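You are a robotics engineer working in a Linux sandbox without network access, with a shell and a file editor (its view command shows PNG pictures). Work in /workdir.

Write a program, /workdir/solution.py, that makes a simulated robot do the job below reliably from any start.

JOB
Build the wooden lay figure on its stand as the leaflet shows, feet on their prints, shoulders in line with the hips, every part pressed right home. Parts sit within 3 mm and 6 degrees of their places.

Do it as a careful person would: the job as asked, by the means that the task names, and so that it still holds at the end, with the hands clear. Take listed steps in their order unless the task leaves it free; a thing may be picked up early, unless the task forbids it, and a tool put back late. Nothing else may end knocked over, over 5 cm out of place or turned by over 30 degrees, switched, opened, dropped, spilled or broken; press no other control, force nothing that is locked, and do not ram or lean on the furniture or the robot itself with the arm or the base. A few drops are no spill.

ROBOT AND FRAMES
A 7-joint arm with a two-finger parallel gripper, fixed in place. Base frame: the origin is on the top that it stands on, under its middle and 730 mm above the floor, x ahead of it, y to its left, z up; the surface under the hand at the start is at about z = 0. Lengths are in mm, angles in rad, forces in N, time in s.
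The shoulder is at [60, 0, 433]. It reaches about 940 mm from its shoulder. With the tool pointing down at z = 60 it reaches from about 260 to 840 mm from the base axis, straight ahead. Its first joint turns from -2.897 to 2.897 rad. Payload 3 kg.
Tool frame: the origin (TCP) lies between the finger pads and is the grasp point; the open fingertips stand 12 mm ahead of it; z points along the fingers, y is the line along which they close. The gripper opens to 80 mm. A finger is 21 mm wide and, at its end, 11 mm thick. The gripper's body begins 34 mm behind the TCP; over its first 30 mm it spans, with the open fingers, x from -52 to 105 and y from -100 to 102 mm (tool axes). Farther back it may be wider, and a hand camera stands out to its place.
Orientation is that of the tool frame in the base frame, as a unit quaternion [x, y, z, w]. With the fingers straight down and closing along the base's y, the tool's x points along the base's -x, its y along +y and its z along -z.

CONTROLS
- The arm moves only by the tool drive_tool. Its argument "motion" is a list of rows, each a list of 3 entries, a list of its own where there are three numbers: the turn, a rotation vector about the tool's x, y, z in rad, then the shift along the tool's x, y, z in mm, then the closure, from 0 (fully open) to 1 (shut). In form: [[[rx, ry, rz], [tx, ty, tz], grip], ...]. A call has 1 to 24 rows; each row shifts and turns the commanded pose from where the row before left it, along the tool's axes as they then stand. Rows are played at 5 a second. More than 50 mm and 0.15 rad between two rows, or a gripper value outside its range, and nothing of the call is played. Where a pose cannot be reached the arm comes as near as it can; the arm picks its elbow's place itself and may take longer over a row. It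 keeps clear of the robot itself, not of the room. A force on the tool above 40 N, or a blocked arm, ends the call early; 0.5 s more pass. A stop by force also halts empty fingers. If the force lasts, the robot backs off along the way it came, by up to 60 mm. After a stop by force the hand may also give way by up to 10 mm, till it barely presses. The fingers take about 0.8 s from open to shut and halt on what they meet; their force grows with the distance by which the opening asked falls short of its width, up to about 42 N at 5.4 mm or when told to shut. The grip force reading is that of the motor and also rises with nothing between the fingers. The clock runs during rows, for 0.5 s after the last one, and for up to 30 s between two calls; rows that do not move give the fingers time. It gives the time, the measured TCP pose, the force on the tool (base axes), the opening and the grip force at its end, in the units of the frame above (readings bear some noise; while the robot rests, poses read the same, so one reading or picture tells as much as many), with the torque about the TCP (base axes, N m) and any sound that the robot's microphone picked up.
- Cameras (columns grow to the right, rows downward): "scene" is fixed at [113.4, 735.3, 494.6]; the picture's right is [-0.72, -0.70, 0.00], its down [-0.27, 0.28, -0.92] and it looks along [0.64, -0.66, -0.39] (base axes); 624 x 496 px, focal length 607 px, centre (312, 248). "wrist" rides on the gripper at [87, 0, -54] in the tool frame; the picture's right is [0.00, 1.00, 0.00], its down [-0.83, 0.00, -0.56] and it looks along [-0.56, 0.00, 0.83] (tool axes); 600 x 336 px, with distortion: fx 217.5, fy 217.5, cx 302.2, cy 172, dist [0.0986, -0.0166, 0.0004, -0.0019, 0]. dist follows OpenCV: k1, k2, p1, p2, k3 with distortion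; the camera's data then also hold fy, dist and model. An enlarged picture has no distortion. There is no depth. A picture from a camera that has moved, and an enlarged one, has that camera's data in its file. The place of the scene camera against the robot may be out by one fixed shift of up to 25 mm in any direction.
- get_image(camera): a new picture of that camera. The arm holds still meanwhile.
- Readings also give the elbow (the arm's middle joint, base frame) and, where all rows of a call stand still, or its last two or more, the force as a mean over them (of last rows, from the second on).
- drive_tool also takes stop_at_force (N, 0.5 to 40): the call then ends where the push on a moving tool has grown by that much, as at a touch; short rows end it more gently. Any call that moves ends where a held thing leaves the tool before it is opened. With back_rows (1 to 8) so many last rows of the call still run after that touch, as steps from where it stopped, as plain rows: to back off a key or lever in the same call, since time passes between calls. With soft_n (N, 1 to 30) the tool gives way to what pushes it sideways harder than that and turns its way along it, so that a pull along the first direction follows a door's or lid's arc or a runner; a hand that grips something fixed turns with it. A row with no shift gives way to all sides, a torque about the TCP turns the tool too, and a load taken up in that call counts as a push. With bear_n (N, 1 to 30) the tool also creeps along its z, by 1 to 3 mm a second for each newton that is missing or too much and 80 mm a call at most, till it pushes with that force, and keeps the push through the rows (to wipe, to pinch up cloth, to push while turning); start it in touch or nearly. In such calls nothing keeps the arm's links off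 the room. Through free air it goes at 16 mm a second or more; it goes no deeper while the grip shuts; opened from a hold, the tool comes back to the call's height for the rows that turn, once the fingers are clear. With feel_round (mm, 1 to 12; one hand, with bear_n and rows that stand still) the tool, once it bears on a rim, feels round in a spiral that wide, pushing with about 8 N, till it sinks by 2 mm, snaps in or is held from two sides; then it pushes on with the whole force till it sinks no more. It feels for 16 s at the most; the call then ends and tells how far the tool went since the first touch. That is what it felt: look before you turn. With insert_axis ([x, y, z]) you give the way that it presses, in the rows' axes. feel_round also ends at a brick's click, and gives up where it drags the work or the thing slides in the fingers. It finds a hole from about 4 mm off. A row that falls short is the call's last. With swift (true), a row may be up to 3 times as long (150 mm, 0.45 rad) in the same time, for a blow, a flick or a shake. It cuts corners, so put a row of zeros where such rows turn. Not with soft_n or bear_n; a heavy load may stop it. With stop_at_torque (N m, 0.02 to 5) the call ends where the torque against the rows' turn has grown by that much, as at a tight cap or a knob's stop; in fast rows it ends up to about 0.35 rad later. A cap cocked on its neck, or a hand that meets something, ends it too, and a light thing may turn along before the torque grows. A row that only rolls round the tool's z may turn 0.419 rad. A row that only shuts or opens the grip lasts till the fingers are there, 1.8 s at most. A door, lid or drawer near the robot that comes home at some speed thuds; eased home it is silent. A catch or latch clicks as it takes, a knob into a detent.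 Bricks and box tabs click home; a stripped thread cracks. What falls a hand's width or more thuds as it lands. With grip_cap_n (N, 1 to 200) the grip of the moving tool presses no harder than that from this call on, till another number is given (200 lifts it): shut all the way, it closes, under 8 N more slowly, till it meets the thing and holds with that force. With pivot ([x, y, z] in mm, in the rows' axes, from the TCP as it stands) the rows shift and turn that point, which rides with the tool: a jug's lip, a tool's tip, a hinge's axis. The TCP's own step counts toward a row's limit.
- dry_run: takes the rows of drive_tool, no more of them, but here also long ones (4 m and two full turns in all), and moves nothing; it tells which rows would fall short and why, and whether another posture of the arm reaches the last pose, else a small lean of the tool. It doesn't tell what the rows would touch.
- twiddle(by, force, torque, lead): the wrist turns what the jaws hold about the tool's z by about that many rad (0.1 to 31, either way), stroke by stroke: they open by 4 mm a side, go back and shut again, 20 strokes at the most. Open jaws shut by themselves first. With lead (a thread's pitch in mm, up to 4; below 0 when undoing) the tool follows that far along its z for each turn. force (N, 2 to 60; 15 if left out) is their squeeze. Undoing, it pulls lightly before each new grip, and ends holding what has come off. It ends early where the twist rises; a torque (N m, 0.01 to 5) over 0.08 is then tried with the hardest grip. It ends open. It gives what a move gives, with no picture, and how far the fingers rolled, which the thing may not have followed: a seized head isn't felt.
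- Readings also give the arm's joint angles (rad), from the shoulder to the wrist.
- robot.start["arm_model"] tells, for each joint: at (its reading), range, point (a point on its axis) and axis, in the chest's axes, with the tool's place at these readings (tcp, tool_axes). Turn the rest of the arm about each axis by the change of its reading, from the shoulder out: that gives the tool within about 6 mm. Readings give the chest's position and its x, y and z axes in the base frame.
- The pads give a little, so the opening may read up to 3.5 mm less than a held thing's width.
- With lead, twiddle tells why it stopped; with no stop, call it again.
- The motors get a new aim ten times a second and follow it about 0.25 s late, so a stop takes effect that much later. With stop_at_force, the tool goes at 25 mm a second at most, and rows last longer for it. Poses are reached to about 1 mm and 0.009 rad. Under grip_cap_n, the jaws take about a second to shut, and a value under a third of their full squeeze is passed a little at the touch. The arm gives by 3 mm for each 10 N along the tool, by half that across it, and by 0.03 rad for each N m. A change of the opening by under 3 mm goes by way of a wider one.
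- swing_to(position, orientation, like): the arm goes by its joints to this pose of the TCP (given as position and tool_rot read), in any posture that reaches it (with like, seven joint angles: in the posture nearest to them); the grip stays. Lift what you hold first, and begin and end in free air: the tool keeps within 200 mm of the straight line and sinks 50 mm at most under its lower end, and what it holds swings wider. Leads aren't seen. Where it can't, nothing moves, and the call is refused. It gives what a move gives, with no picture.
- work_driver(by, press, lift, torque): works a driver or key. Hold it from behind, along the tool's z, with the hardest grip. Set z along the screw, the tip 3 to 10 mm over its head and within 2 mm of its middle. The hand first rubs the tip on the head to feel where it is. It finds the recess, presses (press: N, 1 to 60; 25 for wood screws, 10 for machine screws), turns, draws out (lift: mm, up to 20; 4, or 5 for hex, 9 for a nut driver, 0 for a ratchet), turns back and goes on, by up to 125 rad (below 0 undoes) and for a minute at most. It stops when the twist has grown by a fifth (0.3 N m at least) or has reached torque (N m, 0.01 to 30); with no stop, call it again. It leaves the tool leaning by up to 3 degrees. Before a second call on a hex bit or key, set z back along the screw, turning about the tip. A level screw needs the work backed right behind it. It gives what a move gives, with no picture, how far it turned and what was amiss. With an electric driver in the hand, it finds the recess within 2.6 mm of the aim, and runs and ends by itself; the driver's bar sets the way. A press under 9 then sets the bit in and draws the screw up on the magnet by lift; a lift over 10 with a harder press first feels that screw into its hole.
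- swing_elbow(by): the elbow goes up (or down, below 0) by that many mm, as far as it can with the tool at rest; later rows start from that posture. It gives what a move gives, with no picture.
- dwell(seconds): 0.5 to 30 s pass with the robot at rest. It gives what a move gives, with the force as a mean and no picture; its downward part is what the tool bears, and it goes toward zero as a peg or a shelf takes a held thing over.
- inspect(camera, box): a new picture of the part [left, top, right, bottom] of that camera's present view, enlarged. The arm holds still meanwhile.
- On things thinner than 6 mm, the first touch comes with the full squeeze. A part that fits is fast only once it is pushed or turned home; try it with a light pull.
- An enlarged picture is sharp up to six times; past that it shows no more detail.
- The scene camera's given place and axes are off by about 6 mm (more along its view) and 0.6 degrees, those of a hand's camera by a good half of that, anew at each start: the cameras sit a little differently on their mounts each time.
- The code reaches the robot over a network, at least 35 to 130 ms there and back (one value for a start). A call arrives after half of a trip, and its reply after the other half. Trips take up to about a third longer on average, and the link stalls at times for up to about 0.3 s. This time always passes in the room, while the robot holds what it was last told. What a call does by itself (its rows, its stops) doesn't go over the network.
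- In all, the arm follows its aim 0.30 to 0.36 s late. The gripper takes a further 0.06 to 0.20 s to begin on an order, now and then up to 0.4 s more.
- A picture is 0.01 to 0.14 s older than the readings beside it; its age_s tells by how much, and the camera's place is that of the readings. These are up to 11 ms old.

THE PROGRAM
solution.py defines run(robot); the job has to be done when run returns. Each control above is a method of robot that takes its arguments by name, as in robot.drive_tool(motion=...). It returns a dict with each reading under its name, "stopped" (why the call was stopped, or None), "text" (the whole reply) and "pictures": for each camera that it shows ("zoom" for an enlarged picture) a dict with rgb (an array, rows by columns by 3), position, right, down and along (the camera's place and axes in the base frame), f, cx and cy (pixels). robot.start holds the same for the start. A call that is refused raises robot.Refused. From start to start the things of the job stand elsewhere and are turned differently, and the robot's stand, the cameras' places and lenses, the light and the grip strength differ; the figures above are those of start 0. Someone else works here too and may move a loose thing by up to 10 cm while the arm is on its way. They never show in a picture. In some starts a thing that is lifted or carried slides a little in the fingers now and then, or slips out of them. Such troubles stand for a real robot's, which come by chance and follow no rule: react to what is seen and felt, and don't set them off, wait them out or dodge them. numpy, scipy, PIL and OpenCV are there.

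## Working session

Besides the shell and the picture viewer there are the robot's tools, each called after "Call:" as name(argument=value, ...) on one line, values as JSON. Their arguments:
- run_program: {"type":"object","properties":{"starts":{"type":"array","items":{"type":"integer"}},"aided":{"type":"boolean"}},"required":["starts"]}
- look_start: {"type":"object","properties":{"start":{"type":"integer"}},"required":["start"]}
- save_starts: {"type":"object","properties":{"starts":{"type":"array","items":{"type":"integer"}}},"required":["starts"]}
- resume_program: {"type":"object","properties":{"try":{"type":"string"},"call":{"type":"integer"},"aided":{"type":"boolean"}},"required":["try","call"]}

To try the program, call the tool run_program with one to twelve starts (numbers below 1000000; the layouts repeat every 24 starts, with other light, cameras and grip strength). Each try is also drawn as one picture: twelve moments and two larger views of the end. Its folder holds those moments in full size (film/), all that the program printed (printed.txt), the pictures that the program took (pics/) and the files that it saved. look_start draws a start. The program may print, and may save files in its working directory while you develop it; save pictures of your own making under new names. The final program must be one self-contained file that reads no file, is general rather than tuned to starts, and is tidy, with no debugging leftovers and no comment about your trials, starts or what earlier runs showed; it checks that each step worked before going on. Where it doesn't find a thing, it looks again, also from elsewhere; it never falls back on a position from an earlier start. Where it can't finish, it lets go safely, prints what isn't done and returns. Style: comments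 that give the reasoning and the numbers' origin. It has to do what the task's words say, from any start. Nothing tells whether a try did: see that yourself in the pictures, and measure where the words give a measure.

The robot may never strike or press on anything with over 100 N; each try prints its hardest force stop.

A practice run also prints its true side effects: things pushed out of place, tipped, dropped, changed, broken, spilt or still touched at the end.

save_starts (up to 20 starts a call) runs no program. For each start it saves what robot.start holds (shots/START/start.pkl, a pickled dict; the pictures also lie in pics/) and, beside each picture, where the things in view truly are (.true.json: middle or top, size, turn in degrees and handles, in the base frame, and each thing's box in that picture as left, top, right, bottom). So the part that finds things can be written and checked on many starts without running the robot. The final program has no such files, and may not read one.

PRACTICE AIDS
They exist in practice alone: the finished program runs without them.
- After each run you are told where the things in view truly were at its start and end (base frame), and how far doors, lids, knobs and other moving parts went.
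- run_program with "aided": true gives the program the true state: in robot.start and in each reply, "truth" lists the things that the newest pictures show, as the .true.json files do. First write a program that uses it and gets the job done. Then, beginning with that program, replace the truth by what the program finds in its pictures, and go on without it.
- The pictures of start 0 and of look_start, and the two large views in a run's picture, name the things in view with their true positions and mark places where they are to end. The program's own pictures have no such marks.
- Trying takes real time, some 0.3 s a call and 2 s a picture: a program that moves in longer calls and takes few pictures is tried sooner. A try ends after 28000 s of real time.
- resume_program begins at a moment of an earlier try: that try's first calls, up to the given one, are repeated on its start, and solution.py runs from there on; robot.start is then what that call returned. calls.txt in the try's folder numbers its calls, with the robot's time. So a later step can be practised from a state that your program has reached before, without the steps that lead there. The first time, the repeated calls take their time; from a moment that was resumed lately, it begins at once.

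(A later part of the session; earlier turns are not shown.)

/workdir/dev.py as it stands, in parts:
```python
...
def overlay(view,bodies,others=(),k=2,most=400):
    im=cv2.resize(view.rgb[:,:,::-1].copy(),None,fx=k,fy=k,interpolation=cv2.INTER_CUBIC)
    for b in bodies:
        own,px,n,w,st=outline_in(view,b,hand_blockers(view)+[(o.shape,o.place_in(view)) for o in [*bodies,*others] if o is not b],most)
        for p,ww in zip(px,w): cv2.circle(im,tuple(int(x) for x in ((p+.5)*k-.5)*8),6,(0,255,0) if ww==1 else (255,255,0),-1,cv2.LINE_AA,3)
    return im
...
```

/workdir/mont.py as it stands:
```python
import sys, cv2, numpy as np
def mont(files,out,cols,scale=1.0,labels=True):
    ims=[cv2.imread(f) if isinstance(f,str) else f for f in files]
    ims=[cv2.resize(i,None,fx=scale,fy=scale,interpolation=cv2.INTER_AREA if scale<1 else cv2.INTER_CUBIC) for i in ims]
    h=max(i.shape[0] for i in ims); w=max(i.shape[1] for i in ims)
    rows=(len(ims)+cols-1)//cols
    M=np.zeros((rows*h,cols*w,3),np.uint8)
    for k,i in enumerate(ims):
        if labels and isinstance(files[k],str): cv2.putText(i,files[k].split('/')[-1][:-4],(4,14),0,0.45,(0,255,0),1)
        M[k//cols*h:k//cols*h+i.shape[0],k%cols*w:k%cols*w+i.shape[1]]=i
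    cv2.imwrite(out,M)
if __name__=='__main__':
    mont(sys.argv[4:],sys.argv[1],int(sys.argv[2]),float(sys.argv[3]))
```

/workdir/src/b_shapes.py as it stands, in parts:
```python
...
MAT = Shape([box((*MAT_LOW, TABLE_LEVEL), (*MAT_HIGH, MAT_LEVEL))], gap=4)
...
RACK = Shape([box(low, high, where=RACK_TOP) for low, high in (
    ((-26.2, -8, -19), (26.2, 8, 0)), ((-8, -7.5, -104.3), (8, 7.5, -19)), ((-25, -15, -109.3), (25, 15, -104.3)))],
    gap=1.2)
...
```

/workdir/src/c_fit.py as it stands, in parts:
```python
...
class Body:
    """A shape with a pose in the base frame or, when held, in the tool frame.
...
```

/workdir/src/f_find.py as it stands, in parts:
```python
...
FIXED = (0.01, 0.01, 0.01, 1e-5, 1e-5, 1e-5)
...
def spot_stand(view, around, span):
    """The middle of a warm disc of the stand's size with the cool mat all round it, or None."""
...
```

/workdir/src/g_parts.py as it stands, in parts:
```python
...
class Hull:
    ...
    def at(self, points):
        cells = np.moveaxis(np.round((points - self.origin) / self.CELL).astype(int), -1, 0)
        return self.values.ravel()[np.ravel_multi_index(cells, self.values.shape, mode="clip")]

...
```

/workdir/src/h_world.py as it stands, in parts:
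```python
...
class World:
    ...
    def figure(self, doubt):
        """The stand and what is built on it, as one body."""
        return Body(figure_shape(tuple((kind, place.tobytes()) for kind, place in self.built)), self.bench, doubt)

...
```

```bash
cd /workdir && cat src/i_plan.py src/j_job.py
```

```text
# ---------------------------------------------------------------------------
# Choosing a grip with which a part can be both taken and put in its place.
# ---------------------------------------------------------------------------
def holds(kind):
    """Where a part has two opposite faces for the pads: (pose with y along the closing line, width, cost)."""
    if kind == "arm":
        found = [(shift(*SHOULDER) @ turn(a * EZ) @ DOWN, 17.6, 0) for a in circle(2)]
        # Farther from the peg, a slight turn in the fingers moves it more.
        for a, b, share, width, cost in ((SHOULDER, ELBOW, 0.4, 15.2, 0.4), (SHOULDER, ELBOW, 0.6, 14.2, 0.6),
                                         (ELBOW, WRIST, 0.38, 12.9, 1.5)):
            along = shift(*a + share * (b - a)) @ swing(EZ, b - a)
            found += [(along @ turn(c * EZ), width, cost) for c in circle(12)]
        return found
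    # The widest ring near the top (height, width, spin, cost), so that the squeeze has no slope to act on.
    rings = {"foot": [(16.4, 15.1, a, 0) for a in circle(12)], "shin": [(40, 18, 0, 0)], "thigh": [(50, 22.8, 0, 0)],
             "pelvis": [(10, 32.8, 0, 0), (8, 52.2, np.pi / 2, 1)], "waist": [(8.5, 25.8, 0, 0)],
             "chest": [(27, 33.8, 0, 0), (39, 54.5, np.pi / 2, 1)], "neck": [(11, 13.4, 0, 0)],
             "head": [(20, 25.3, 0, 0)]}[kind]
    if kind != "head":  # the pin is a last resort: a short slide and the part is gone
        rings += [(HEIGHT[kind] + 5, 5, a, 1.5) for a in circle(12)[:{"foot": 12, "pelvis": 6, "chest": 6}.get(kind, 1)]]
    return [(shift(0, 0, z) @ turn(a * EZ) @ DOWN, width, cost) for z, width, a, cost in rings]


# Where on the pad the part is touched (x, z, cost): the nearer to its border, the sooner it is lost.
CONTACTS = sorted(((x, z, (x / 7) ** 2 + ((z - GROOVE) / 7) ** 2) for x in (0, -3, 3, -6, 6)
                   for z in (GROOVE, 5, 7, 8.5, 10, 11)), key=lambda contact: contact[2])


def outward(kind, pose_):
    """The way to leave by: an upright arm moves aside as it rises, so that its hand stays clear."""
    return EZ + pose_[:3, 0] if kind == "arm" and pose_[2, 2] > 0.9 else EZ


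class Stop:
    """Where the hand holds a part at rest, with its ways in and out when empty and when laden."""

    def __init__(self, place, tool, lift, opening, empty, laden, cost):
        self.place, self.tool, self.lift, self.opening = place, tool, lift, opening
        self.empty, self.laden, self.cost = empty, laden, cost


class Site:
    """The poses that a part has, or may be given, at one end of a move; each with a cost."""

    def __init__(self, world, part, places, costs=0.0, lift=5.0):
        self.kind, self.shape, self.places, self.lift = part.kind, part.shape, np.array(places), lift
        self.costs, self.shunned = np.broadcast_to(costs, len(places)), np.reshape(world.shunned, (-1, 4, 4))
        self.space, self.kinematics = world.space(without=[part]), world.robot.kinematics

    def leaning(self, grip):
        """The cost of each place with that grip, from the tool's attitude alone: best upright, with level pads."""
        tools = self.places @ grip
        down, askew = -tools[:, 2, 2], abs(tools[:, 2, 1])
        sane = (down > -0.2) & (askew < 0.55) & (self.space.height(tools[:, :3, 3] - 180 * tools[:, :3, 2]) > 60)
        return np.where(sane, self.costs + 1.2 * (1 - down) + 2 * askew, np.inf)

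    def reach(self, grip, width):
        """Postures and costs for each place; inf where the arm can't get or the hand plainly has no room."""
        tools, costs = self.places @ grip, self.leaning(grip)
        for k in np.flatnonzero(costs < np.inf):
            tried = (norm((self.shunned - tools[k])[:, :3, 3]) < 25) & (norm(rotvec(inv(self.shunned) @ tools[k])) < 0.3)
            costs[k] += 2.5 * tried.sum() if self.space.hand_gap(tools[k] @ shift(0, 0, -16), width + 8) > 0 else np.inf
        postures, strains = np.zeros((len(tools), 7)), np.full(len(tools), np.inf)
        near_base = norm((tools[:, :3, 3] - 200 * tools[:, :3, 2] - self.kinematics.points[0])[:, :2]) < 270
        # Close to the base, a rolled forearm puts the wrist beside the tool instead of between it and the column.
        for twists, allowed in (([0], True), ([-2.4, -1.2, 1.2, 2.4], near_base)):
            left = np.repeat(np.flatnonzero((costs < np.inf) & (strains == np.inf) & allowed), len(twists))
            if len(left):
                q, strain = self.kinematics.solve(tools[left], twist=np.resize(twists, len(left)))
                strain += np.where(self.space.link_gaps(q) > 5, 0.5 * (len(twists) > 1), np.inf)
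                order = np.argsort(-strain)  # the best is written last
                postures[left[order]], strains[left[order]] = q[order], strain[order]
        return postures, costs + strains

    def stop(self, grip, width, reach=None, limit=np.inf):
        """The cheapest clear way to hold the part here with that grip, if there is one that costs under `limit`."""
        best, load, (postures, costs) = None, apply(inv(grip), self.shape.sparse_skin), reach or self.reach(grip, width)
        for k in np.argsort(costs):
            tool, lifted = self.places[k] @ grip, shift(0, 0, self.lift) @ self.places[k] @ grip
            if costs[k] >= limit:
                break
            for opening, price in ((min(width + 16, FULLY_OPEN), 0), (width + 8, 0.4)):
                gap = self.space.hand_gap(tool, opening)
                cost = costs[k] + price + 1.5 * max(0, 1 - gap / 8) ** 2
                if gap < TIGHT or cost >= limit:
                    continue
                (q,), (strain,) = self.kinematics.solve(tool, postures[k])
                if strain == np.inf or self.space.hand_gap(lifted, width) < TIGHT:
                    break
                laden = self.space.way_out(lifted, q, width, load, outward(self.kind, self.places[k]))
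                empty = laden and self.space.plus(apply(self.places[k], self.shape.skin)).way_out(tool, q, opening)
                if empty:
                    best, limit = Stop(self.places[k], tool, self.lift, opening, empty, laden, cost), cost - 0.1
                    break
        return best


class Move:
    """The cheapest grip for taking a part from one site to another; `cost` is inf if none is under `limit`."""

    TILTS = np.radians([0, *np.outer([12, 24, 35, 45, 57, 70, 90, 105, 120], [1, -1]).ravel()])
    # In a corner the fingers may have to come askew; closing, they turn the light part to suit them.
    SKEWS = [(np.eye(4), 0.0)] + [(turn(np.radians(angle) * axis), 1.5 + angle / 15)
                                  for angle in (14, 28, 42) for axis in (EX, -EX, EZ, -EZ)]

    def __init__(self, part, source, target, limit):
        self.part, self.cost, self.limit = part, np.inf, limit
        queue, ticket = [], itertools.count()
        for (hold, width, cost), tilt in itertools.product(holds(part.kind), self.TILTS):
            final = hold @ turn(tilt * EY)
            leaving = target.leaning(final).min()
            for skew, price in self.SKEWS if leaving < np.inf else []:
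                first = hold @ skew @ turn(tilt * EY)
                # Askew, the part spans more of a pad's 20 mm.
                wide = (width + 20 * np.sqrt(1 - min(skew[1, 1], 1) ** 2)) / skew[1, 1]
                queue.append((cost + price + source.leaning(first).min() + leaving, next(ticket),
                              (first, final, wide, width, cost + price), None))
        # Best first: a grip is looked at more closely only while it may still beat the best one so far.
        heapq.heapify(queue)
        reaches = {}
        while queue and queue[0][0] < self.limit:
            _, _, option, detail = heapq.heappop(queue)
            first, final, wide, width, cost = option
            if detail:
                self.consider(source, target, *option, *detail)
            elif wide < FULLY_OPEN - 8 and (taking := source.reach(first, wide))[1].min() < np.inf:
                if final.tobytes() not in reaches:
                    reaches[final.tobytes()] = target.reach(final, width)
                leaving = reaches[final.tobytes()]
                for x, z, price in CONTACTS:
                    heapq.heappush(queue, (cost + price + taking[1].min() + leaving[1].min(), next(ticket), option,
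                                           (np.array([x, 0, z]), price, taking, leaving)))

    def consider(self, source, target, first, final, wide, width, cost, contact, price, taking, leaving):
        first, final, cost = first @ shift(*-contact), final @ shift(*-contact), cost + price
        # The rest of the part has to stay 0.8 mm clear of the fingers, but for a bulge of 0.5 mm beside the touch.
        if gaps_to_hand(*apply(inv(final), self.part.shape.skin).T, width + 2.6).min() < 0.8:
            return
        take = source.stop(first, wide, taking, self.limit - cost - leaving[1].min())
        leave = take and target.stop(final, width, leaving, self.limit - cost - take.cost)
        if leave:
            self.first, self.final, self.width, self.contact, self.take, self.leave = first, final, width, contact, take, leave
            self.cost = cost + take.cost + leave.cost
            self.limit = self.cost - 0.25  # a slightly better one isn't worth the search


def source_of(world, part):
    racked = part.kind == "arm" and apply(inv(world.bench), part.pose[:3, 3])[2] > RACK_TOP[2, 3] - 10
    return Site(world, part, part.twins(24), lift=PEG_LENGTH + 5 if racked else 5)


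def hover_height(kind):
    """With its bore or peg 4 mm clear of the figure."""
    return (PEG_LENGTH if kind == "arm" else PIN_LENGTH) + 4


def homes_of(world, part, homes):
    places = np.concatenate([Part(part.kind, world.bench @ home).twins(24) for home in homes])
    return Site(world, part, places, lift=hover_height(part.kind))


def parking_for(world, part):
    """Free spots on the mat within easy reach: upright if that can be done, else lying."""
    spots = apply(world.bench, grid(*map(np.arange, MAT_LOW + 45, MAT_HIGH - 40, (15, 15)), [MAT_LEVEL]))
    space = world.space()
    tall = cKDTree(space.columns.T[space.columns[2] > spots[0, 2] + 5, :2])
    room = np.minimum(tall.query(spots[:, :2])[0], 110)
    # The arm is nimblest about 500 mm out, and the hand needs 150 mm from the figure to lean any way.
    worth = room - 0.3 * abs(norm(spots[:, :2]) - 500) - np.maximum(170 - norm(spots - world.bench[:3, 3]), 0)
    worth[room < part.shape.radius + 8] = -np.inf
    places, costs = [], []
    for rank in range(2):
        spot = spots[np.argmax(worth)]
        worth[norm(spots - spot) < 70] -= 100
        for lie in lies(part.kind)[:2] if part.kind == "arm" else lies(part.kind):
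            for twin in Part(part.kind, lie).twins(2)[:1 if lie[2, 2] > 0.9 else 2]:
                resting = shift(*-apply(twin, part.shape.centre) * [1, 1, 0]) @ twin
                resting = shift(0, 0, -apply(resting, part.shape.corners)[:, 2].min()) @ resting
                places += [shift(*spot) @ turn(a * EZ) @ resting for a in circle(8)]
                costs += [0.4 * rank + (0 if lie[2, 2] > 0.9 else 2)] * 8
    return Site(world, part, places, np.array(costs) - min(costs))


# ---------------------------------------------------------------------------
# The job.
# ---------------------------------------------------------------------------
IN_HAND = (3, 0.7, 3, 0.06, 0.15, 0.06)  # the pads centre a part, but it may slide and swivel between them
EASY, HARD, DESPERATE = 4.0, 7.0, 13.0  # limits for a Move's cost
MOST_SETBACKS = 25


class Builder:
    def __init__(self, controls):
        self.robot = Robot(controls)
        self.world = World(self.robot)
        self.move = None  # the one by which the held part was taken
        self.calibrated = self.surveyed = self.looked_ahead = False

    def advance(self):
        """Do the next thing that the state of the work calls for."""
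        world = self.world
        if world.held and self.robot.opening < 1.5:  # even a pin reads 3 mm
            world.held = None
        if world.held:
            self.deliver()
        elif not self.calibrated:
            world.find_stand()
            world.calibrate_wrist()
            self.calibrated = True
        elif not self.surveyed:
            if world.leaflet is None:
                world.find_leaflet()
            world.survey()
            if not world.scene_aligned:
                world.align_scene()
            self.surveyed = True
        else:
            self.fetch(self.clear_ahead() or self.choose())

    def parking(self, part, limit):
        return Move(part, source_of(self.world, part), parking_for(self.world, part), limit)

    def clear_ahead(self):
        """A move that brings forward a part which the finished figure would put out of reach, or None."""
        world, later = self.world, copy(self.world)
        if self.looked_ahead or world.due()[0] in ("foot", "shin"):
            return None
        for kind, homes in STEPS:
            parts = [part for part in later.loose if part.kind == kind]
            for part in parts if kind != world.due()[0] else []:
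                if Move(part, source_of(later, part), parking_for(later, part), EASY).cost == np.inf:
                    move = self.parking(part, EASY)
                    if move.cost < np.inf:
                        return move
            if parts:
                later.built = later.built + [(kind, home) for home in homes]
                later.loose = [part for part in later.loose if part.kind != kind]
        self.looked_ahead = True
        return None

    def choose(self):
        """The next move toward the leaflet's next step."""
        world = self.world
        kind, homes = world.due()
        parts = [part for part in world.loose if part.kind == kind]
        if not parts:
            raise Trouble(f"no {kind} is to be seen")
        moves = []
        for part in parts:
            move = Move(part, source_of(world, part), homes_of(world, part, homes), HARD)
            if move.cost > EASY:  # laid down in the open, it may be taken in a better way
                parking = self.parking(part, min(move.cost - 1.5, HARD))
                move = min(move, parking, key=lambda move: move.cost)
            moves.append(move)
        moves = [move for move in moves if move.cost < np.inf]
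        if moves:
            return max(moves, key=lambda move: move.cost)  # the harder of a pair gets the choice of places
        move = self.parking(parts[0], DESPERATE)
        if move.cost < np.inf:
            return move
        raise Trouble(f"the {kind} can't be gripped")

    def fetch(self, move):
        world, robot, part, take = self.world, self.robot, move.part, move.take
        space = world.space()
        world.step_clear(space)
        robot.open_to(take.opening)
        world.travel(space, *take.empty)
        world.check_parts()
        robot.feel_to(shift(*25 * unit((take.empty[0] - take.tool)[:3, 3])) @ take.tool, 10)
        tool = world.refit(part).pose @ inv(part.pose) @ take.tool
        robot.feel_to(tool)
        robot.settle(tool, move.contact, 0.7)
        robot.open_to(0)
        if not max(move.width - 5, 1.5) < robot.opening < take.opening - 6:
            found = robot.opening
            robot.open_to(take.opening)
            world.shunned.append(take.tool)
            raise Trouble(f"the fingers closed to {found} mm on a {part.kind} of {move.width} mm")
        world.loose.remove(part)
        world.held, self.move = Part(part.kind, inv(move.final), IN_HAND, move.contact), move
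        robot.feel_to(shift(0, 0, take.lift) @ robot.tool, 3)
        robot.feel_to(take.laden[0], 10)

    def measure(self, at_figure=False):
        """Find how the part sits in the fingers; at the figure, also where that stands as the cameras see it."""
        world, robot, held, pinch = self.world, self.robot, self.world.held, self.move.contact
        views = world.close_views(apply(robot.tool, held.middle()) - 8 * EZ * at_figure,
                                  held.shape.radius + (28 if at_figure else 15))
        others = world.fixtures() + world.loose

        def fitted(start, searches):
            part = Part(held.kind, start, IN_HAND, pinch)
            fit([part], views[:1], searches, others)
            return part

        part = fitted(held.pose, (3, 1.5, 0.8))
        if part.support < 0.65:  # it may have slid or swivelled
            nudges = [shift(*pinch + [x, 0, z]) @ turn(a * EY) @ shift(*-pinch)
                      for x, z, a in grid([0, -5, 5], [0, 6], [0, -0.25, 0.25])]
            part = max((fitted(nudge @ held.pose, (4, 2, 0.8)) for nudge in nudges), key=lambda part: part.support)
        figure = world.figure((1, 1, 0.7, 0.002, 0.002, 0.01))
        if at_figure:
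            fit([part, figure], views, (2, 1.2, 0.7), world.loose, {"scene": (1.5, 1.5, 1.5, 1e-3, 1e-3, 1e-3)})
        if part.support < 0.4:
            raise Trouble(f"the {held.kind} can't be made out in the fingers")
        world.held = part
        return figure.pose

    def deliver(self):
        world = self.world
        world.step_clear(world.space())
        self.measure()
        held, (kind, homes) = world.held, world.due()
        stop = held.kind == kind and homes_of(world, held, homes).stop(inv(held.pose), self.move.width, limit=HARD)
        if stop:
            self.mount(stop, min(homes, key=lambda home: norm((world.bench @ home - stop.place)[:3, 3])))
        else:
            self.set_down(parking_for(world, held).stop(inv(held.pose), self.move.width) or self.move.take)

    def mount(self, stop, home):
        world, robot, kind = self.world, self.robot, self.world.held.kind
        seat = inv(world.bench) @ stop.place
        world.travel(world.space(), *stop.laden)
        bench = self.measure()
        for attempt in range(4):
            def tool_at(height):
                return bench @ shift(0, 0, height) @ seat @ inv(world.held.pose)
            robot.feel_to(tool_at(stop.lift + 2))
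            for _ in range(3):
                bench = self.measure(at_figure=True)
                mouth = world.held.pose[:3, 3]
                off = norm(apply(tool_at(stop.lift), mouth) - apply(robot.tool, mouth))
                if off < 0.7:
                    break
                robot.feel_to(tool_at(stop.lift), 3)
                robot.settle(tool_at(stop.lift), mouth)
            robot.sounds.clear()
            robot.drive(tool_at(-2.5), 1.2, stop_at_force=TOUCH)
            if any("snap" in sound for sound in robot.sounds):
                break
            robot.drive(shift(0, 0, 5) @ robot.tool, 2)
        else:
            world.shunned.append(stop.tool)
            raise Trouble(f"the {kind} didn't go home")
        world.built.append((kind, home))
        self.let_go(stop)

    def let_go(self, stop):
        self.world.held = None
        self.robot.open_to(stop.opening)
        self.robot.feel_to(shift(*(stop.empty[0] - stop.tool)[:3, 3]) @ self.robot.tool, 8)

    def set_down(self, stop):
        world, robot, kind = self.world, self.robot, self.world.held.kind
        world.travel(world.space(), *stop.laden)
        self.measure()
        tool = stop.place @ inv(world.held.pose)
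        robot.feel_to(shift(0, 0, stop.lift) @ tool, 8)
        robot.drive(shift(0, 0, -1) @ tool, 1.5, stop_at_force=TOUCH)
        world.loose.append(Part(kind, stop.place))
        self.let_go(stop)


def run(robot):
    builder, setbacks = Builder(robot), 0
    while builder.world.due()[0] and setbacks < MOST_SETBACKS:
        try:
            builder.advance()
        except Trouble as trouble:
            print(f"Setback: {trouble}.")
            setbacks, builder.surveyed = setbacks + 1, False
```

```bash
cd /workdir && cat dev.py t/ev.py t/sim.py t/k.py t/tr.py && ls runs && cat py
```

```text
import pickle,glob,sys,time
def load(*mods):
    for m in mods: exec(compile(open(glob.glob(f'/workdir/src/{m}*.py')[0]).read(),m,'exec'),globals())
load(*[f[len('/workdir/src/'):][:2] for f in sorted(glob.glob('/workdir/src/*.py'))])
np.set_printoptions(suppress=True,precision=2,linewidth=170)
from mont import mont
def campose(p):
    U,_,V=np.linalg.svd(np.c_[p['right'],p['down'],p['along']]); return pose(U@V,p['position'])
MOUNT0=pose(Rotation.from_euler('ZYX',[90,0,-34.2],degrees=True).as_matrix(),[87,0,-54])
def logviews(run,mount=MOUNT0,sfix=np.eye(4)):
    out=[]
    for l in pickle.load(open(glob.glob(f'/workdir/runs/{run}*/log.pkl')[0],'rb')):
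        C=campose(l['pic']); tool=l['pose'].copy()
        if l['cam']=='wrist': tool[:3,:3]=C[:3,:3]@MOUNT0[:3,:3].T; C=tool@mount
        else: C=C@sfix
        v=View(l['cam'],l['pic'],C,tool,l['w']); v.tag=l['tag']; out.append(v)
    return out
def overlay(view,bodies,others=(),k=2,most=400):
    im=cv2.resize(view.rgb[:,:,::-1].copy(),None,fx=k,fy=k,interpolation=cv2.INTER_CUBIC)
    for b in bodies:
        own,px,n,w,st=outline_in(view,b,hand_blockers(view)+[(o.shape,o.place_in(view)) for o in [*bodies,*others] if o is not b],most)
        for p,ww in zip(px,w): cv2.circle(im,tuple(int(x) for x in ((p+.5)*k-.5)*8),6,(0,255,0) if ww==1 else (255,255,0),-1,cv2.LINE_AA,3)
    return im
def fmt(m): return str(np.round(m[:3,3],2))+str(np.round(Rotation.from_matrix(m[:3,:3]).as_euler('ZYX',degrees=True),2))
def shapefit(make,x0,groups,rounds=(1.5,1,.7,.5),sig=1.0):
    """groups: list of (body, views). Alternates pose fits and a shape step."""
    x=np.array(x0,float); sig=np.broadcast_to(sig,x.shape)
    for s in rounds:
        sh=Shape(make(x)); A=[];r=[];W=[]
        alt=[Shape(make(x+.1*e*np.minimum(sig,1)),gap=.25) for e in np.eye(len(x))]; base=Shape(make(x),gap=.25)
        for g,(b,vs) in enumerate(groups):
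            b.shape=sh; fit([b],vs,[s,s*.7])
            for v in vs:
                own,px,n,w,st=outline_in(v,b,hand_blockers(v),300)
                if len(own)<5: continue
                mm=norm(apply(b.place_in(v),b.shape.centre)-v.eye[:3,3])/v.f
                off,stg=v.edges_across(px,n,int(s/mm)+2,st); off=off*mm
                sc=stg*np.exp(-.5*(off/(.6*s))**2); j=sc.argmax(1); o=off[np.arange(len(j)),j]; ww=w*sc.max(1)
                def dist(shape,P):
                    e=apply(inv(P),v.eye[:3,3]); sight=e-shape.points
                    l,rr=(shape.left*sight).sum(1)>0,(shape.right*sight).sum(1)>0
                    k=np.flatnonzero((l!=rr)|(shape.sharp&l&rr))
                    q=v.project(apply(P,shape.points[k])); t=unit(v.project(apply(P,shape.points[k]+.1*shape.tangents[k]))-q)
                    i=cKDTree(np.c_[q*mm,.15*shape.points[k]]).query(np.c_[px*mm,.15*own])[1]
                    nn=t[i,::-1]*[1,-1]; nn*=np.sign((nn*n).sum(1))[:,None]
                    return ((q[i]-px)*nn).sum(1)*mm
                P=b.place_in(v); d0=dist(base,P)
                J=np.zeros((len(own),len(x)+6*len(groups)))
                for i,a in enumerate(alt): J[:,i]=np.clip((dist(a,P)-d0)/(.1*min(sig[i],1)),-60*(sig[i]<.2)-2,60*(sig[i]<.2)+2)
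                for i in range(6):
                    e=np.zeros(6); e[i]=1e-3; J[:,len(x)+6*g+i]=((v.project(apply(P@step(e),own))-px)*n).sum(1)*mm/1e-3
                A.append(J);r.append(o);W.append(ww)
        A=np.vstack(A);r=np.concatenate(r);W=np.concatenate(W)/(.15**2)/3
        pr=np.r_[1/sig**2,np.concatenate([1/b.doubt**2 for b,_ in groups])]
        d=np.linalg.solve(A.T@(A*W[:,None])+np.diag(pr),A.T@(W*r)-np.r_[(x-x0)/sig**2,np.zeros(6*len(groups))])
        x+=d[:len(x)]
        for g,(b,_) in enumerate(groups): b.pose=b.pose@step(d[len(x)+6*g:][:6])
    sh=Shape(make(x))
    for b,vs in groups: b.shape=sh; fit([b],vs,[.5,.5])
    print('rms %.3f'%np.sqrt((W*r*r).sum()/W.sum()),'support',np.array([b.support for b,_ in groups]),'x',np.round(x,2).tolist())
    return x
def stadium(w,y0,y1,n=10):
    a=np.linspace(0,np.pi,n+1); return np.r_[np.c_[w*np.cos(a),y1-w+w*np.sin(a)],np.c_[-w*np.cos(a),y0+w-w*np.sin(a)]]
import json
def truth_of(s):
    t=json.load(open(f'/workdir/shots/{s}/pics/000_scene.true.json'))['things']
    t2=json.load(open(f'/workdir/shots/{s}/pics/000_wrist.true.json'))['things']
    return t+[x for x in t2 if not any(x['name']==y['name'] and x['centre']==y['centre'] for y in t)]
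def startviews(s):
    S=pickle.load(open(f'/workdir/shots/{s}/start.pkl','rb')); p=S['pictures']['wrist']
    K=np.array([[p['f'],0,p['cx']-.5],[0,p['fy'],p['cy']-.5],[0,0,1]])
    q=dict(p,rgb=cv2.undistort(p['rgb'],K,np.array(p['dist']))); tool=pose(Rotation.from_quat(S['tool_rot']).as_matrix(),S['position'])
    return View('wrist',q,campose(p),tool,80),View('scene',S['pictures']['scene'],campose(S['pictures']['scene']),tool,80)
def tri(vp):
    A=np.zeros((3,3));b=np.zeros(3)
    for v,p in vp:
        d=unit(v.rays(np.array(p,float))); M=np.eye(3)-np.outer(d,d); A+=M; b+=M@v.eye[:3,3]
    return np.linalg.solve(A,b)
def undump(L): return [View(d['name'],dict(d['pic'],rgb=cv2.imdecode(d['pic']['jpg'],1)) if 'jpg' in d['pic'] else d['pic'],d['eye'],d['tool'],d['opening']) for d in L]
def getlog(r): return pickle.load(open(glob.glob(f'/workdir/runs/{r}/log.pkl')[0],'rb'))
from dev import *
class C: pass
def events(r): return getlog(r)['ev']
def world_of(r,st,D=None):
    D=D or getlog(r); c=C(); c.start=D['start']; w=World(Robot(c)); R=w.robot
    R.tool,R.q,R.opening,R.mount,R.scene_eye=st['tool'],st['q'],st['opening'],st['mount'],st['scene_eye']
    w.bench,w.leaflet,w.table,w.strays,w.shunned=st['bench'],st['leaflet'],st['table'],st['strays'],st['shunned']
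    w.built=[(k,next(h for kk,hs in STEPS for h in hs if kk==k and np.allclose(h,p))) for k,p in st['built']]
    w.loose=[]
    for k,p,s in st['loose']: w.loose.append(Part(k,p)); w.loose[-1].sure=s
    if st['held']: w.held=Part(*st['held'],IN_HAND,np.array([0,0,2.5]))
    return w
def at(r,call,tag=None):
    D=getlog(r); e=next(e for e in D['ev'] if e[0]!='truth' and e[1]>=call and (tag is None or e[0]==tag)); return world_of(r,e[2],D),undump(e[3])
if __name__=='__main__':
    r=sys.argv[1]; ims=[]
    for c in sys.argv[2:]:
        w,V=at(r,int(c)); B=[w.figure(FIXED)]+([w.held] if w.held else [])+w.loose
        ims+=[overlay(v,B,k=720/v.size[0]) for v in V[-3:]]
    mont(ims,'v/a.jpg',2,1)
from dev import *
import os
class C: pass
def offline(L):
    c=C(); c.start=pickle.load(open(f'shots/{L}/start.pkl','rb')); c.start.setdefault('stopped',None); c.start.setdefault('text','')
    w=World(Robot(c)); T=truth_of(L); nm=lambda t:t['name'].split()[-1].replace('ball','waist').replace('piece','neck')
    st=([t for t in T if nm(t)=='stand']+[dict(t,centre=apply(shift(*t['centre'])@turn(np.radians(t['yaw']-180)*EZ),[0,-10,0])) for t in T if nm(t)=='mat'])[0]; w.bench=shift(*st['centre'][:2],28)@turn(np.radians(st['yaw']-180)*EZ)
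    lf=([t for t in T if nm(t)=='leaflet']+[dict(centre=apply(w.bench,[0,-301,0]),yaw=st['yaw'])])[0]; w.leaflet=shift(*lf['centre'][:2],0)@turn(np.radians(lf['yaw']-180)*EZ)@shift(0,96.5,0)
    w.table=np.array([[-710,-480],[440,220.]])
    if os.path.exists(f't/parts{L}.pkl'): w.loose=[Part(k,p) for k,p in pickle.load(open(f't/parts{L}.pkl','rb'))]
    else:
        w.loose=[]
        for t in T:
            k=nm(t)
            if k not in SHAPES: continue
            if k=='arm':
                if t['tilt']<10: w.loose.append(Part(k,min((w.bench@s for s in RACK_SLOTS),key=lambda p:norm(p[:3,3]-t['centre']))))
                else: w.loose.append(Part(k,shift(*t['centre'])@turn(np.radians(t['yaw'])*EZ)@turn(np.pi/2*EX)@shift(*-SHAPES[k].centre)))
            else: w.loose.append(Part(k,shift(*t['centre'])@turn(np.radians(t['yaw']-180)*EZ)@shift(*-SHAPES[k].centre)))
    return w
def desc(m):
    if not np.isfinite(m.cost): return 'NONE'
    tl=lambda s:np.degrees(np.arccos(-s.tool[2,2]))
    return '%.1f w%.0f c%d,%d t%d>%d'%(m.cost,m.width,m.contact[0],m.contact[2],tl(m.take),tl(m.leave))
def advance(w,kind):
    for k,homes in STEPS:
        if k==kind: break
        w.built+=[(k,h) for h in homes]; w.loose=[p for p in w.loose if p.kind!=k]
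def topview(w,extra=(),k=.62):
    sp=w.space(); P=sp.columns.T; im=np.zeros((int(1150*k),int(950*k),3),np.uint8)
    f=lambda p:np.clip(np.c_[(p[:,0]-50)*k,(750-p[:,1])*k].astype(int),0,[im.shape[1]-1,im.shape[0]-1])
    P=P[np.argsort(P[:,2])]; c=cv2.applyColorMap(np.clip(P[:,2]*.8+30,0,255).astype(np.uint8)[:,None],cv2.COLORMAP_TURBO)[:,0]
    u=f(P); im[u[:,1],u[:,0]]=c
    for p in w.loose: cv2.putText(im,p.kind,tuple((f(p.middle()[None])[0]+[8,-8]).tolist()),0,.4,(255,255,255))
    for e in extra:
        for q in f(e): cv2.circle(im,tuple(q.tolist()),1,(255,0,255))
    return im
if __name__=='__main__':
  for L in map(int,sys.argv[1:]):
    w=offline(L); o=[]; t0=time.time()
    for kind,homes in STEPS:
        homes=list(homes)
        while homes:
            P=[p for p in w.loose if p.kind==kind]
            if not P: o.append(kind+' missing'); w.built.append((kind,homes.pop())); continue
            t=time.time(); M=[Move(p,source_of(w,p),homes_of(w,p,homes)) for p in P]; m=max(M,key=lambda m:m.cost)
            if m.cost>2.5: o.append('%s@%s %s (%.0fs)'%(kind,np.round(m.part.middle()[:2]).astype(int),desc(m),time.time()-t))
            k=0 if m.cost==np.inf else int(np.argmin([norm((w.bench@h-m.leave.place)[:3,3]) for h in homes]))
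            w.built.append((kind,homes.pop(k))); w.loose.remove(m.part)
    print(L,'%.0fs'%(time.time()-t0),' | '.join(o),flush=True)
from t.sim import *
CASES=[(1,'neck',(351,53)),(1,'chest',(310,120)),(2,'pelvis',(251,114)),(2,'arm',(423,204)),(3,'arm',(276,-114)),(4,'arm',(275,275)),(6,'neck',(244,54)),(8,'arm',(240,128)),(8,'neck',(197,104)),(14,'chest',(241,16)),(23,'chest',(172,103)),(7,'arm',(506,-6))]
for L,kind,near in CASES[int(sys.argv[1])::2]:
    w=offline(L); advance(w,kind); p=min((p for p in w.loose if p.kind==kind),key=lambda p:norm(p.middle()[:2]-near))
    t=time.time(); m=Move(p,source_of(w,p),homes_of(w,p,dict(STEPS)[kind]),7); t1=time.time()
    n=Move(p,source_of(w,p),parking_for(w,p),12)
    print(L,kind,'direct',desc(m),'%.0fs'%(t1-t),'park',desc(n),'%.0fs'%(time.time()-t1),(np.round(n.leave.place[:3,[2,3]].T,0).ravel(),n.take.empty[1],'skew %.0f'%np.degrees(norm(rotvec(inv(n.first)@n.final)))) if n.cost<99 else '',flush=True)
from dev import *
r=sys.argv[1]; D=getlog(r); last={}
prev=None
for e in D['ev']:
    if e[0]!='truth': continue
    for t in e[2]:
        if any(k in t['name'] for k in sys.argv[2:]):
            key=t['name']; v=(t['centre'],t['yaw'],t.get('tilt'))
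            if last.get(key)!=v: print(e[1],key,v)
            last[key]=v
003_start9
004_start9
005_start9
006_start9
007_start9
008_start19
009_start10
010_start21
011_start0
012_start26
012_start47
013_start25
013_start28
013_start31
013_start32
013_start33
013_start38
013_start39
013_start41
014_start0
014_start19
014_start21
014_start9
015_start9
016_start21
017_start21
018_start21
019_start21
020_start21
021_start21
#!/bin/bash
cd /workdir; PYTHONPATH=$PYTHONPATH:/workdir exec python3 "$@"
```

```bash
cd /workdir && grep -v '^$' runs/014_start21/printed.txt | cut -c1-220 | head -90
```

```text
#18 t25 bench [ 480.95 -339.1    28.63][-44.9   0.    0. ]
#26 t42 leaflet True
#49 t78 survey 40s 13 of 13 strays 0 arm[ 314 -292] arm[ 260 -238] chest[ 658 -441] pelvis[ 531 -432] thigh[ 605 -306] thigh[ 317 -362] head[ 591 -249] shin[ 603 -362] shin[ 356 -415] foot[ 584 -603] waist[ 407 -267] foo
#51 t78 scene False [0. 0. 0.]
#51 t78 FETCH foot [ 584. -603.   24.] cost 0.9 w15 c-3,5 t23>23 skew 0 to [ 491. -349.   29.]
#57 t136   refit 0.70 [ 0.  -0.6 -0.2]
#62 t147   lifted w 14.4
#63 t147   measure 0.72 slide [-0.   0.2 -0.2] [ 0.4 -1.6 -2.2] w 14.4 
#63 t147   mount cost 0.3 tilt 26
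#65 t150   measure 0.67 slide [-0.4  0.2 -0. ] [ 0.2 -1.3 -1.7] w 14.4 
#67 t154   measure 0.71 slide [-0.6  0.2 -0. ] [ 0.4 -1.7 -2.5] w 14.4 bench [ 0.3  0.2 -1.2]
#73 t160   measure 0.70 slide [-0.6  0.2 -0. ] [ 0.6 -1.7 -3.4] w 14.4 bench [-0.   0.2 -0.9]
#74 t164     . drive_tool stopped stopped in row 15: the force on the tool changed by as much as was asked; the commanded pose now lies on the row's line, as far along as the tool got F [0.8, -0.6, 1.2] w 14.4 ['heard: s
#76 t170   HOME foot
#77 t170   TRUE foot[13.4  9.3 14.4] y1.9 t0.0
#77 t170 FETCH foot [ 520. -246.   24.] cost 0.8 w15 c0,7 t11>12 skew 0 to [ 471. -329.   29.]
#82 t183   refit 0.72 [-0.8  0.1 -0.6]
#87 t194   lifted w 13.3
#88 t194   measure 0.60 slide [-0.8  0.3  0.5] [-0.6 -0.6 -0.2] w 13.3 
#88 t194   mount cost 0.3 tilt 11
#90 t198   measure 0.67 slide [-0.8  0.3  0.6] [-0.3 -0.5  0.5] w 13.3 
#92 t202   measure 0.73 slide [-0.9  0.3  0.5] [-0.1 -1.4  1. ] w 13.3 bench [-0.4  0.4 -0.7]
#98 t208   measure 0.73 slide [-0.8  0.2  0.4] [-0.1 -1.6  0.8] w 13.3 bench [-0.7  0.5 -0.6]
#99 t212     . drive_tool stopped None F [-2.2, 1.9, 6.2] w 13.3 ['heard: snap']
#101 t217   HOME foot
#102 t217   TRUE foot[-14.9   9.3  14.4] y0.9 t0.0 | foot[13.4  9.3 14.4] y1.9 t0.0
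#102 t217 FETCH shin [ 356. -415.   42.] cost 0.0 w18 c0,2 t0>0 skew 0 to [ 491. -349.   49.]
#107 t226   refit 0.85 [-0.7  0.3 -0.3]
#115 t240   lifted w 16.3
#116 t240   measure 0.82 slide [-0.1  0.1  0.9] [-0.6  0.9 -0.5] w 16.3 
#116 t240   mount cost 0.0 tilt 1
#118 t242   measure 0.77 slide [-0.2  0.1  1. ] [-0.7  1.1 -0.6] w 16.3 
#120 t244   measure 0.79 slide [-0.2  0.2  1. ] [-0.7  1.3 -1.1] w 16.3 bench [-0.3  0.1 -0.8]
#126 t250   measure 0.79 slide [-0.1  0.2  0.9] [-0.7  1.  -1.4] w 16.3 bench [-0.3  0.1 -1. ]
#132 t256   measure 0.79 slide [-0.1  0.1  1. ] [-0.6  1.1 -1.5] w 16.3 bench [-0.2  0.2 -0.9]
#138 t266     . drive_tool stopped None F [2.7, 0.8, 4.4] w 16.2 ['heard: snap']
#140 t271   HOME shin
#141 t271   TRUE foot[-14.9   9.3  14.4] y0.9 t0.0 | foot[13.4  9.3 14.4] y1.9 t0.0 | shin[14.1  0.1 52.4] y-68.1 t0.0
#141 t271 FETCH shin [ 603. -362.   42.] cost 0.1 w18 c0,2 t0>0 skew 0 to [ 471. -329.   49.]
#146 t279   refit 0.85 [ 0.4 -0.7  0. ]
#153 t292   lifted w 16.3
#154 t292   measure 0.78 slide [-0.5  0.1  1. ] [-0.8  0.5 -0.2] w 16.3 
#154 t292   mount cost 0.1 tilt 1
#157 t298   measure 0.79 slide [-1.5  0.2  1.5] [-1.   1.1 -0.4] w 16.3 
#159 t301   measure 0.64 slide [-2.   0.2  1.9] [-1.   2.3 -0.5] w 16.3 bench [-0.5  0.  -0.7]
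#165 t308   measure 0.70 slide [-2.   0.2  1.8] [-0.9  1.5 -0.2] w 16.3 bench [-0.1  0.  -0.8]
#166 t312     . drive_tool stopped stopped in row 15: the force on the tool changed by as much as was asked; the commanded pose now lies on the row's line, as far along as the tool got F [0.5, 1.1, 0.9] w 16.3 ['heard: s
#168 t316   HOME shin
#169 t316   TRUE foot[-14.9   9.3  14.4] y0.9 t0.0 | shin[-14.9  -0.6  52.4] y-65.1 t0.0 | foot[14.1  8.6 14.4] y1.9 t0.0 | shin[14.1 -1.3 52.4] y-68.1 t0.0
#169 t316 ahead cpu 15 None
#169 t316 FETCH thigh [ 317. -362.   46.] cost 0.0 w23 c0,2 t0>0 skew 0 to [ 471. -329.  105.]
#175 t340   refit 0.74 [ 0.3  0.6 -0.1]
#176 t342     . drive_tool stopped stopped in row 4: the force on the tool changed by as much as was asked; the commanded pose now lies on the row's line, as far along as the tool got F [-0.4, 0.4, -0.2] w 38.4 []
#176 t342 TROUBLE
Setback: a move was stopped (stopped in row 4: the force on the tool changed by as much as was asked; the commanded pose now lies on the row's line, as far along as the tool got).
#198 t380 survey 7s 9 of 9 strays 0 chest[ 658 -441] pelvis[ 531 -432] thigh[ 605 -305] thigh[ 317 -362] head[ 591 -249] waist[ 407 -266] neck[ 328 -255] arm[ 314 -292] arm[ 260 -238]
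#200 t380 scene False [0. 0. 0.]
#200 t380 FETCH thigh [ 317. -362.   45.] cost 0.0 w23 c0,2 t0>0 skew 0 to [ 471. -329.  105.]
#204 t393   refit 0.73 [0.2 0.1 0.2]
#206 t396     . drive_tool stopped None F [-0.6, -2.7, 1.4] w 38.4 []
#209 t404   lifted w 21.3
#210 t404   measure 0.73 slide [-0.7  0.2 -0.2] [-0.3 -0.5  0.1] w 21.3 
#210 t404   mount cost 0.0 tilt 1
#212 t410   measure 0.70 slide [ 0.4  0.1 -0.7] [-0.3 -0.8 -0.3] w 21.3 
#214 t412   measure 0.72 slide [ 0.5  0.2 -0.8] [-0.3 -1.  -0.5] w 21.3 bench [-1.  -0.  -0.3]
#220 t419   measure 0.71 slide [ 0.4  0.2 -0.7] [-0.3 -1.1 -0.8] w 21.3 bench [-0.9 -0.3 -0.4]
#221 t422     . drive_tool stopped stopped in row 15: the force on the tool changed by as much as was asked; the commanded pose now lies on the row's line, as far along as the tool got F [-0.8, -0.2, 1.0] w 21.3 ['heard:
#223 t426   HOME thigh
#224 t426   TRUE foot[-14.9   9.3  14.4] y0.9 t0.0 | shin[-14.9  -0.6  52.4] y-65.1 t0.0 | foot[14.1  8.6 14.4] y1.9 t0.0 | shin[14.1 -1.3 52.4] y-68.1 t0.0 | thigh[ 14.1  -1.3 112.4] y30.9 t0.0
#224 t426 FETCH thigh [ 605. -305.   46.] cost 0.0 w23 c0,2 t0>0 skew 0 to [ 471. -329.  105.]
#230 t435   refit 0.73 [-0.4 -0.5  0.3]
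#235 t446   lifted w 21.4
#236 t446   measure 0.67 slide [-1.3  0.2  1.1] [0.5 0.9 0.1] w 21.4 
#236 t446   mount cost 0.0 tilt 1
#239 t451   measure 0.66 slide [ 2.5  0.2 -1.5] [ 1.8  1.4 -0.5] w 21.4 
#241 t455   measure 0.72 slide [ 3.9  0.2 -1.9] [ 2.4  3.5 -0.6] w 21.4 bench [-0.7 -0.4 -0.2]
#247 t462   measure 0.74 slide [ 2.5  0.3 -1.3] [ 1.8  3.  -0.6] w 21.4 bench [-1.1 -0.3 -0.2]
#253 t468   measure 0.69 slide [ 1.5  0.4 -0.9] [ 1.5  2.2 -0.4] w 21.4 bench [-1.  -0.6 -0.2]
#259 t478     . drive_tool stopped None F [-2.9, -0.4, 7.0] w 21.4 ['heard: snap']
#261 t482   HOME thigh
#262 t482   TRUE foot[-14.9   9.3  14.4] y-0.1 t0.0 | shin[-14.9  -0.6  52.4] y-65.1 t0.0 | thigh[-14.9  -0.6 112.4] y83.9 t0.0 | foot[13.4  9.3 14.4] y1.9 t0.0 | shin[14.1  0.1 52.4] y-68.1 t0.0 | thigh[ 14.1   0.1 112.
#262 t482 FETCH pelvis [ 531. -432.   28.] cost 0.8 w33 c0,5 t12>12 skew 0 to [ 481. -339.  169.]
#268 t493   refit 0.84 [ 0.4 -0.6 -0.4]
#273 t504   lifted w 30.3
#274 t504   measure 0.68 slide [-1.1  0.2  0.1] [-0.5 -0.1  0.7] w 30.3 
#274 t504   mount cost 0.0 tilt 12
#277 t508   measure 0.70 slide [-1.2  0.1  0.2] [ 0.2 -0.5  1. ] w 30.3 
#279 t510   measure 0.73 slide [-1.3  0.   0.2] [ 0.3 -0.6  1.2] w 30.3 bench [-0.5 -0.3  0. ]
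#285 t516   measure 0.74 slide [-1.2  0.   0.2] [ 0.1 -0.4  1.2] w 30.3 bench [-0.7 -0.4 -0.1]
#286 t520     . drive_tool stopped None F [0.3, 0.3, 6.4] w 30.3 []
```

```bash
cd /workdir && cat > t/sc.py <<'E'
from t.ev import *
w,V=at('014_start21',51,'scene')
print([v.name for v in V]); V=V[-2:]
for v in V: v.eye=w.robot.scene_eye
seen=spot_stand(V[0],w.bench[:3,3],110); print(seen,w.bench[:3,3])
B=[w.figure(FIXED),Body(MAT,w.bench,FIXED),Body(RACK,w.bench,FIXED)]+w.loose
mont([overlay(v,B,k=1.2) for v in V],'v/a.jpg',2,1)
E
./py t/sc.py
```

```text
['scene', 'scene']
None [ 480.95 -339.1    28.63]
```

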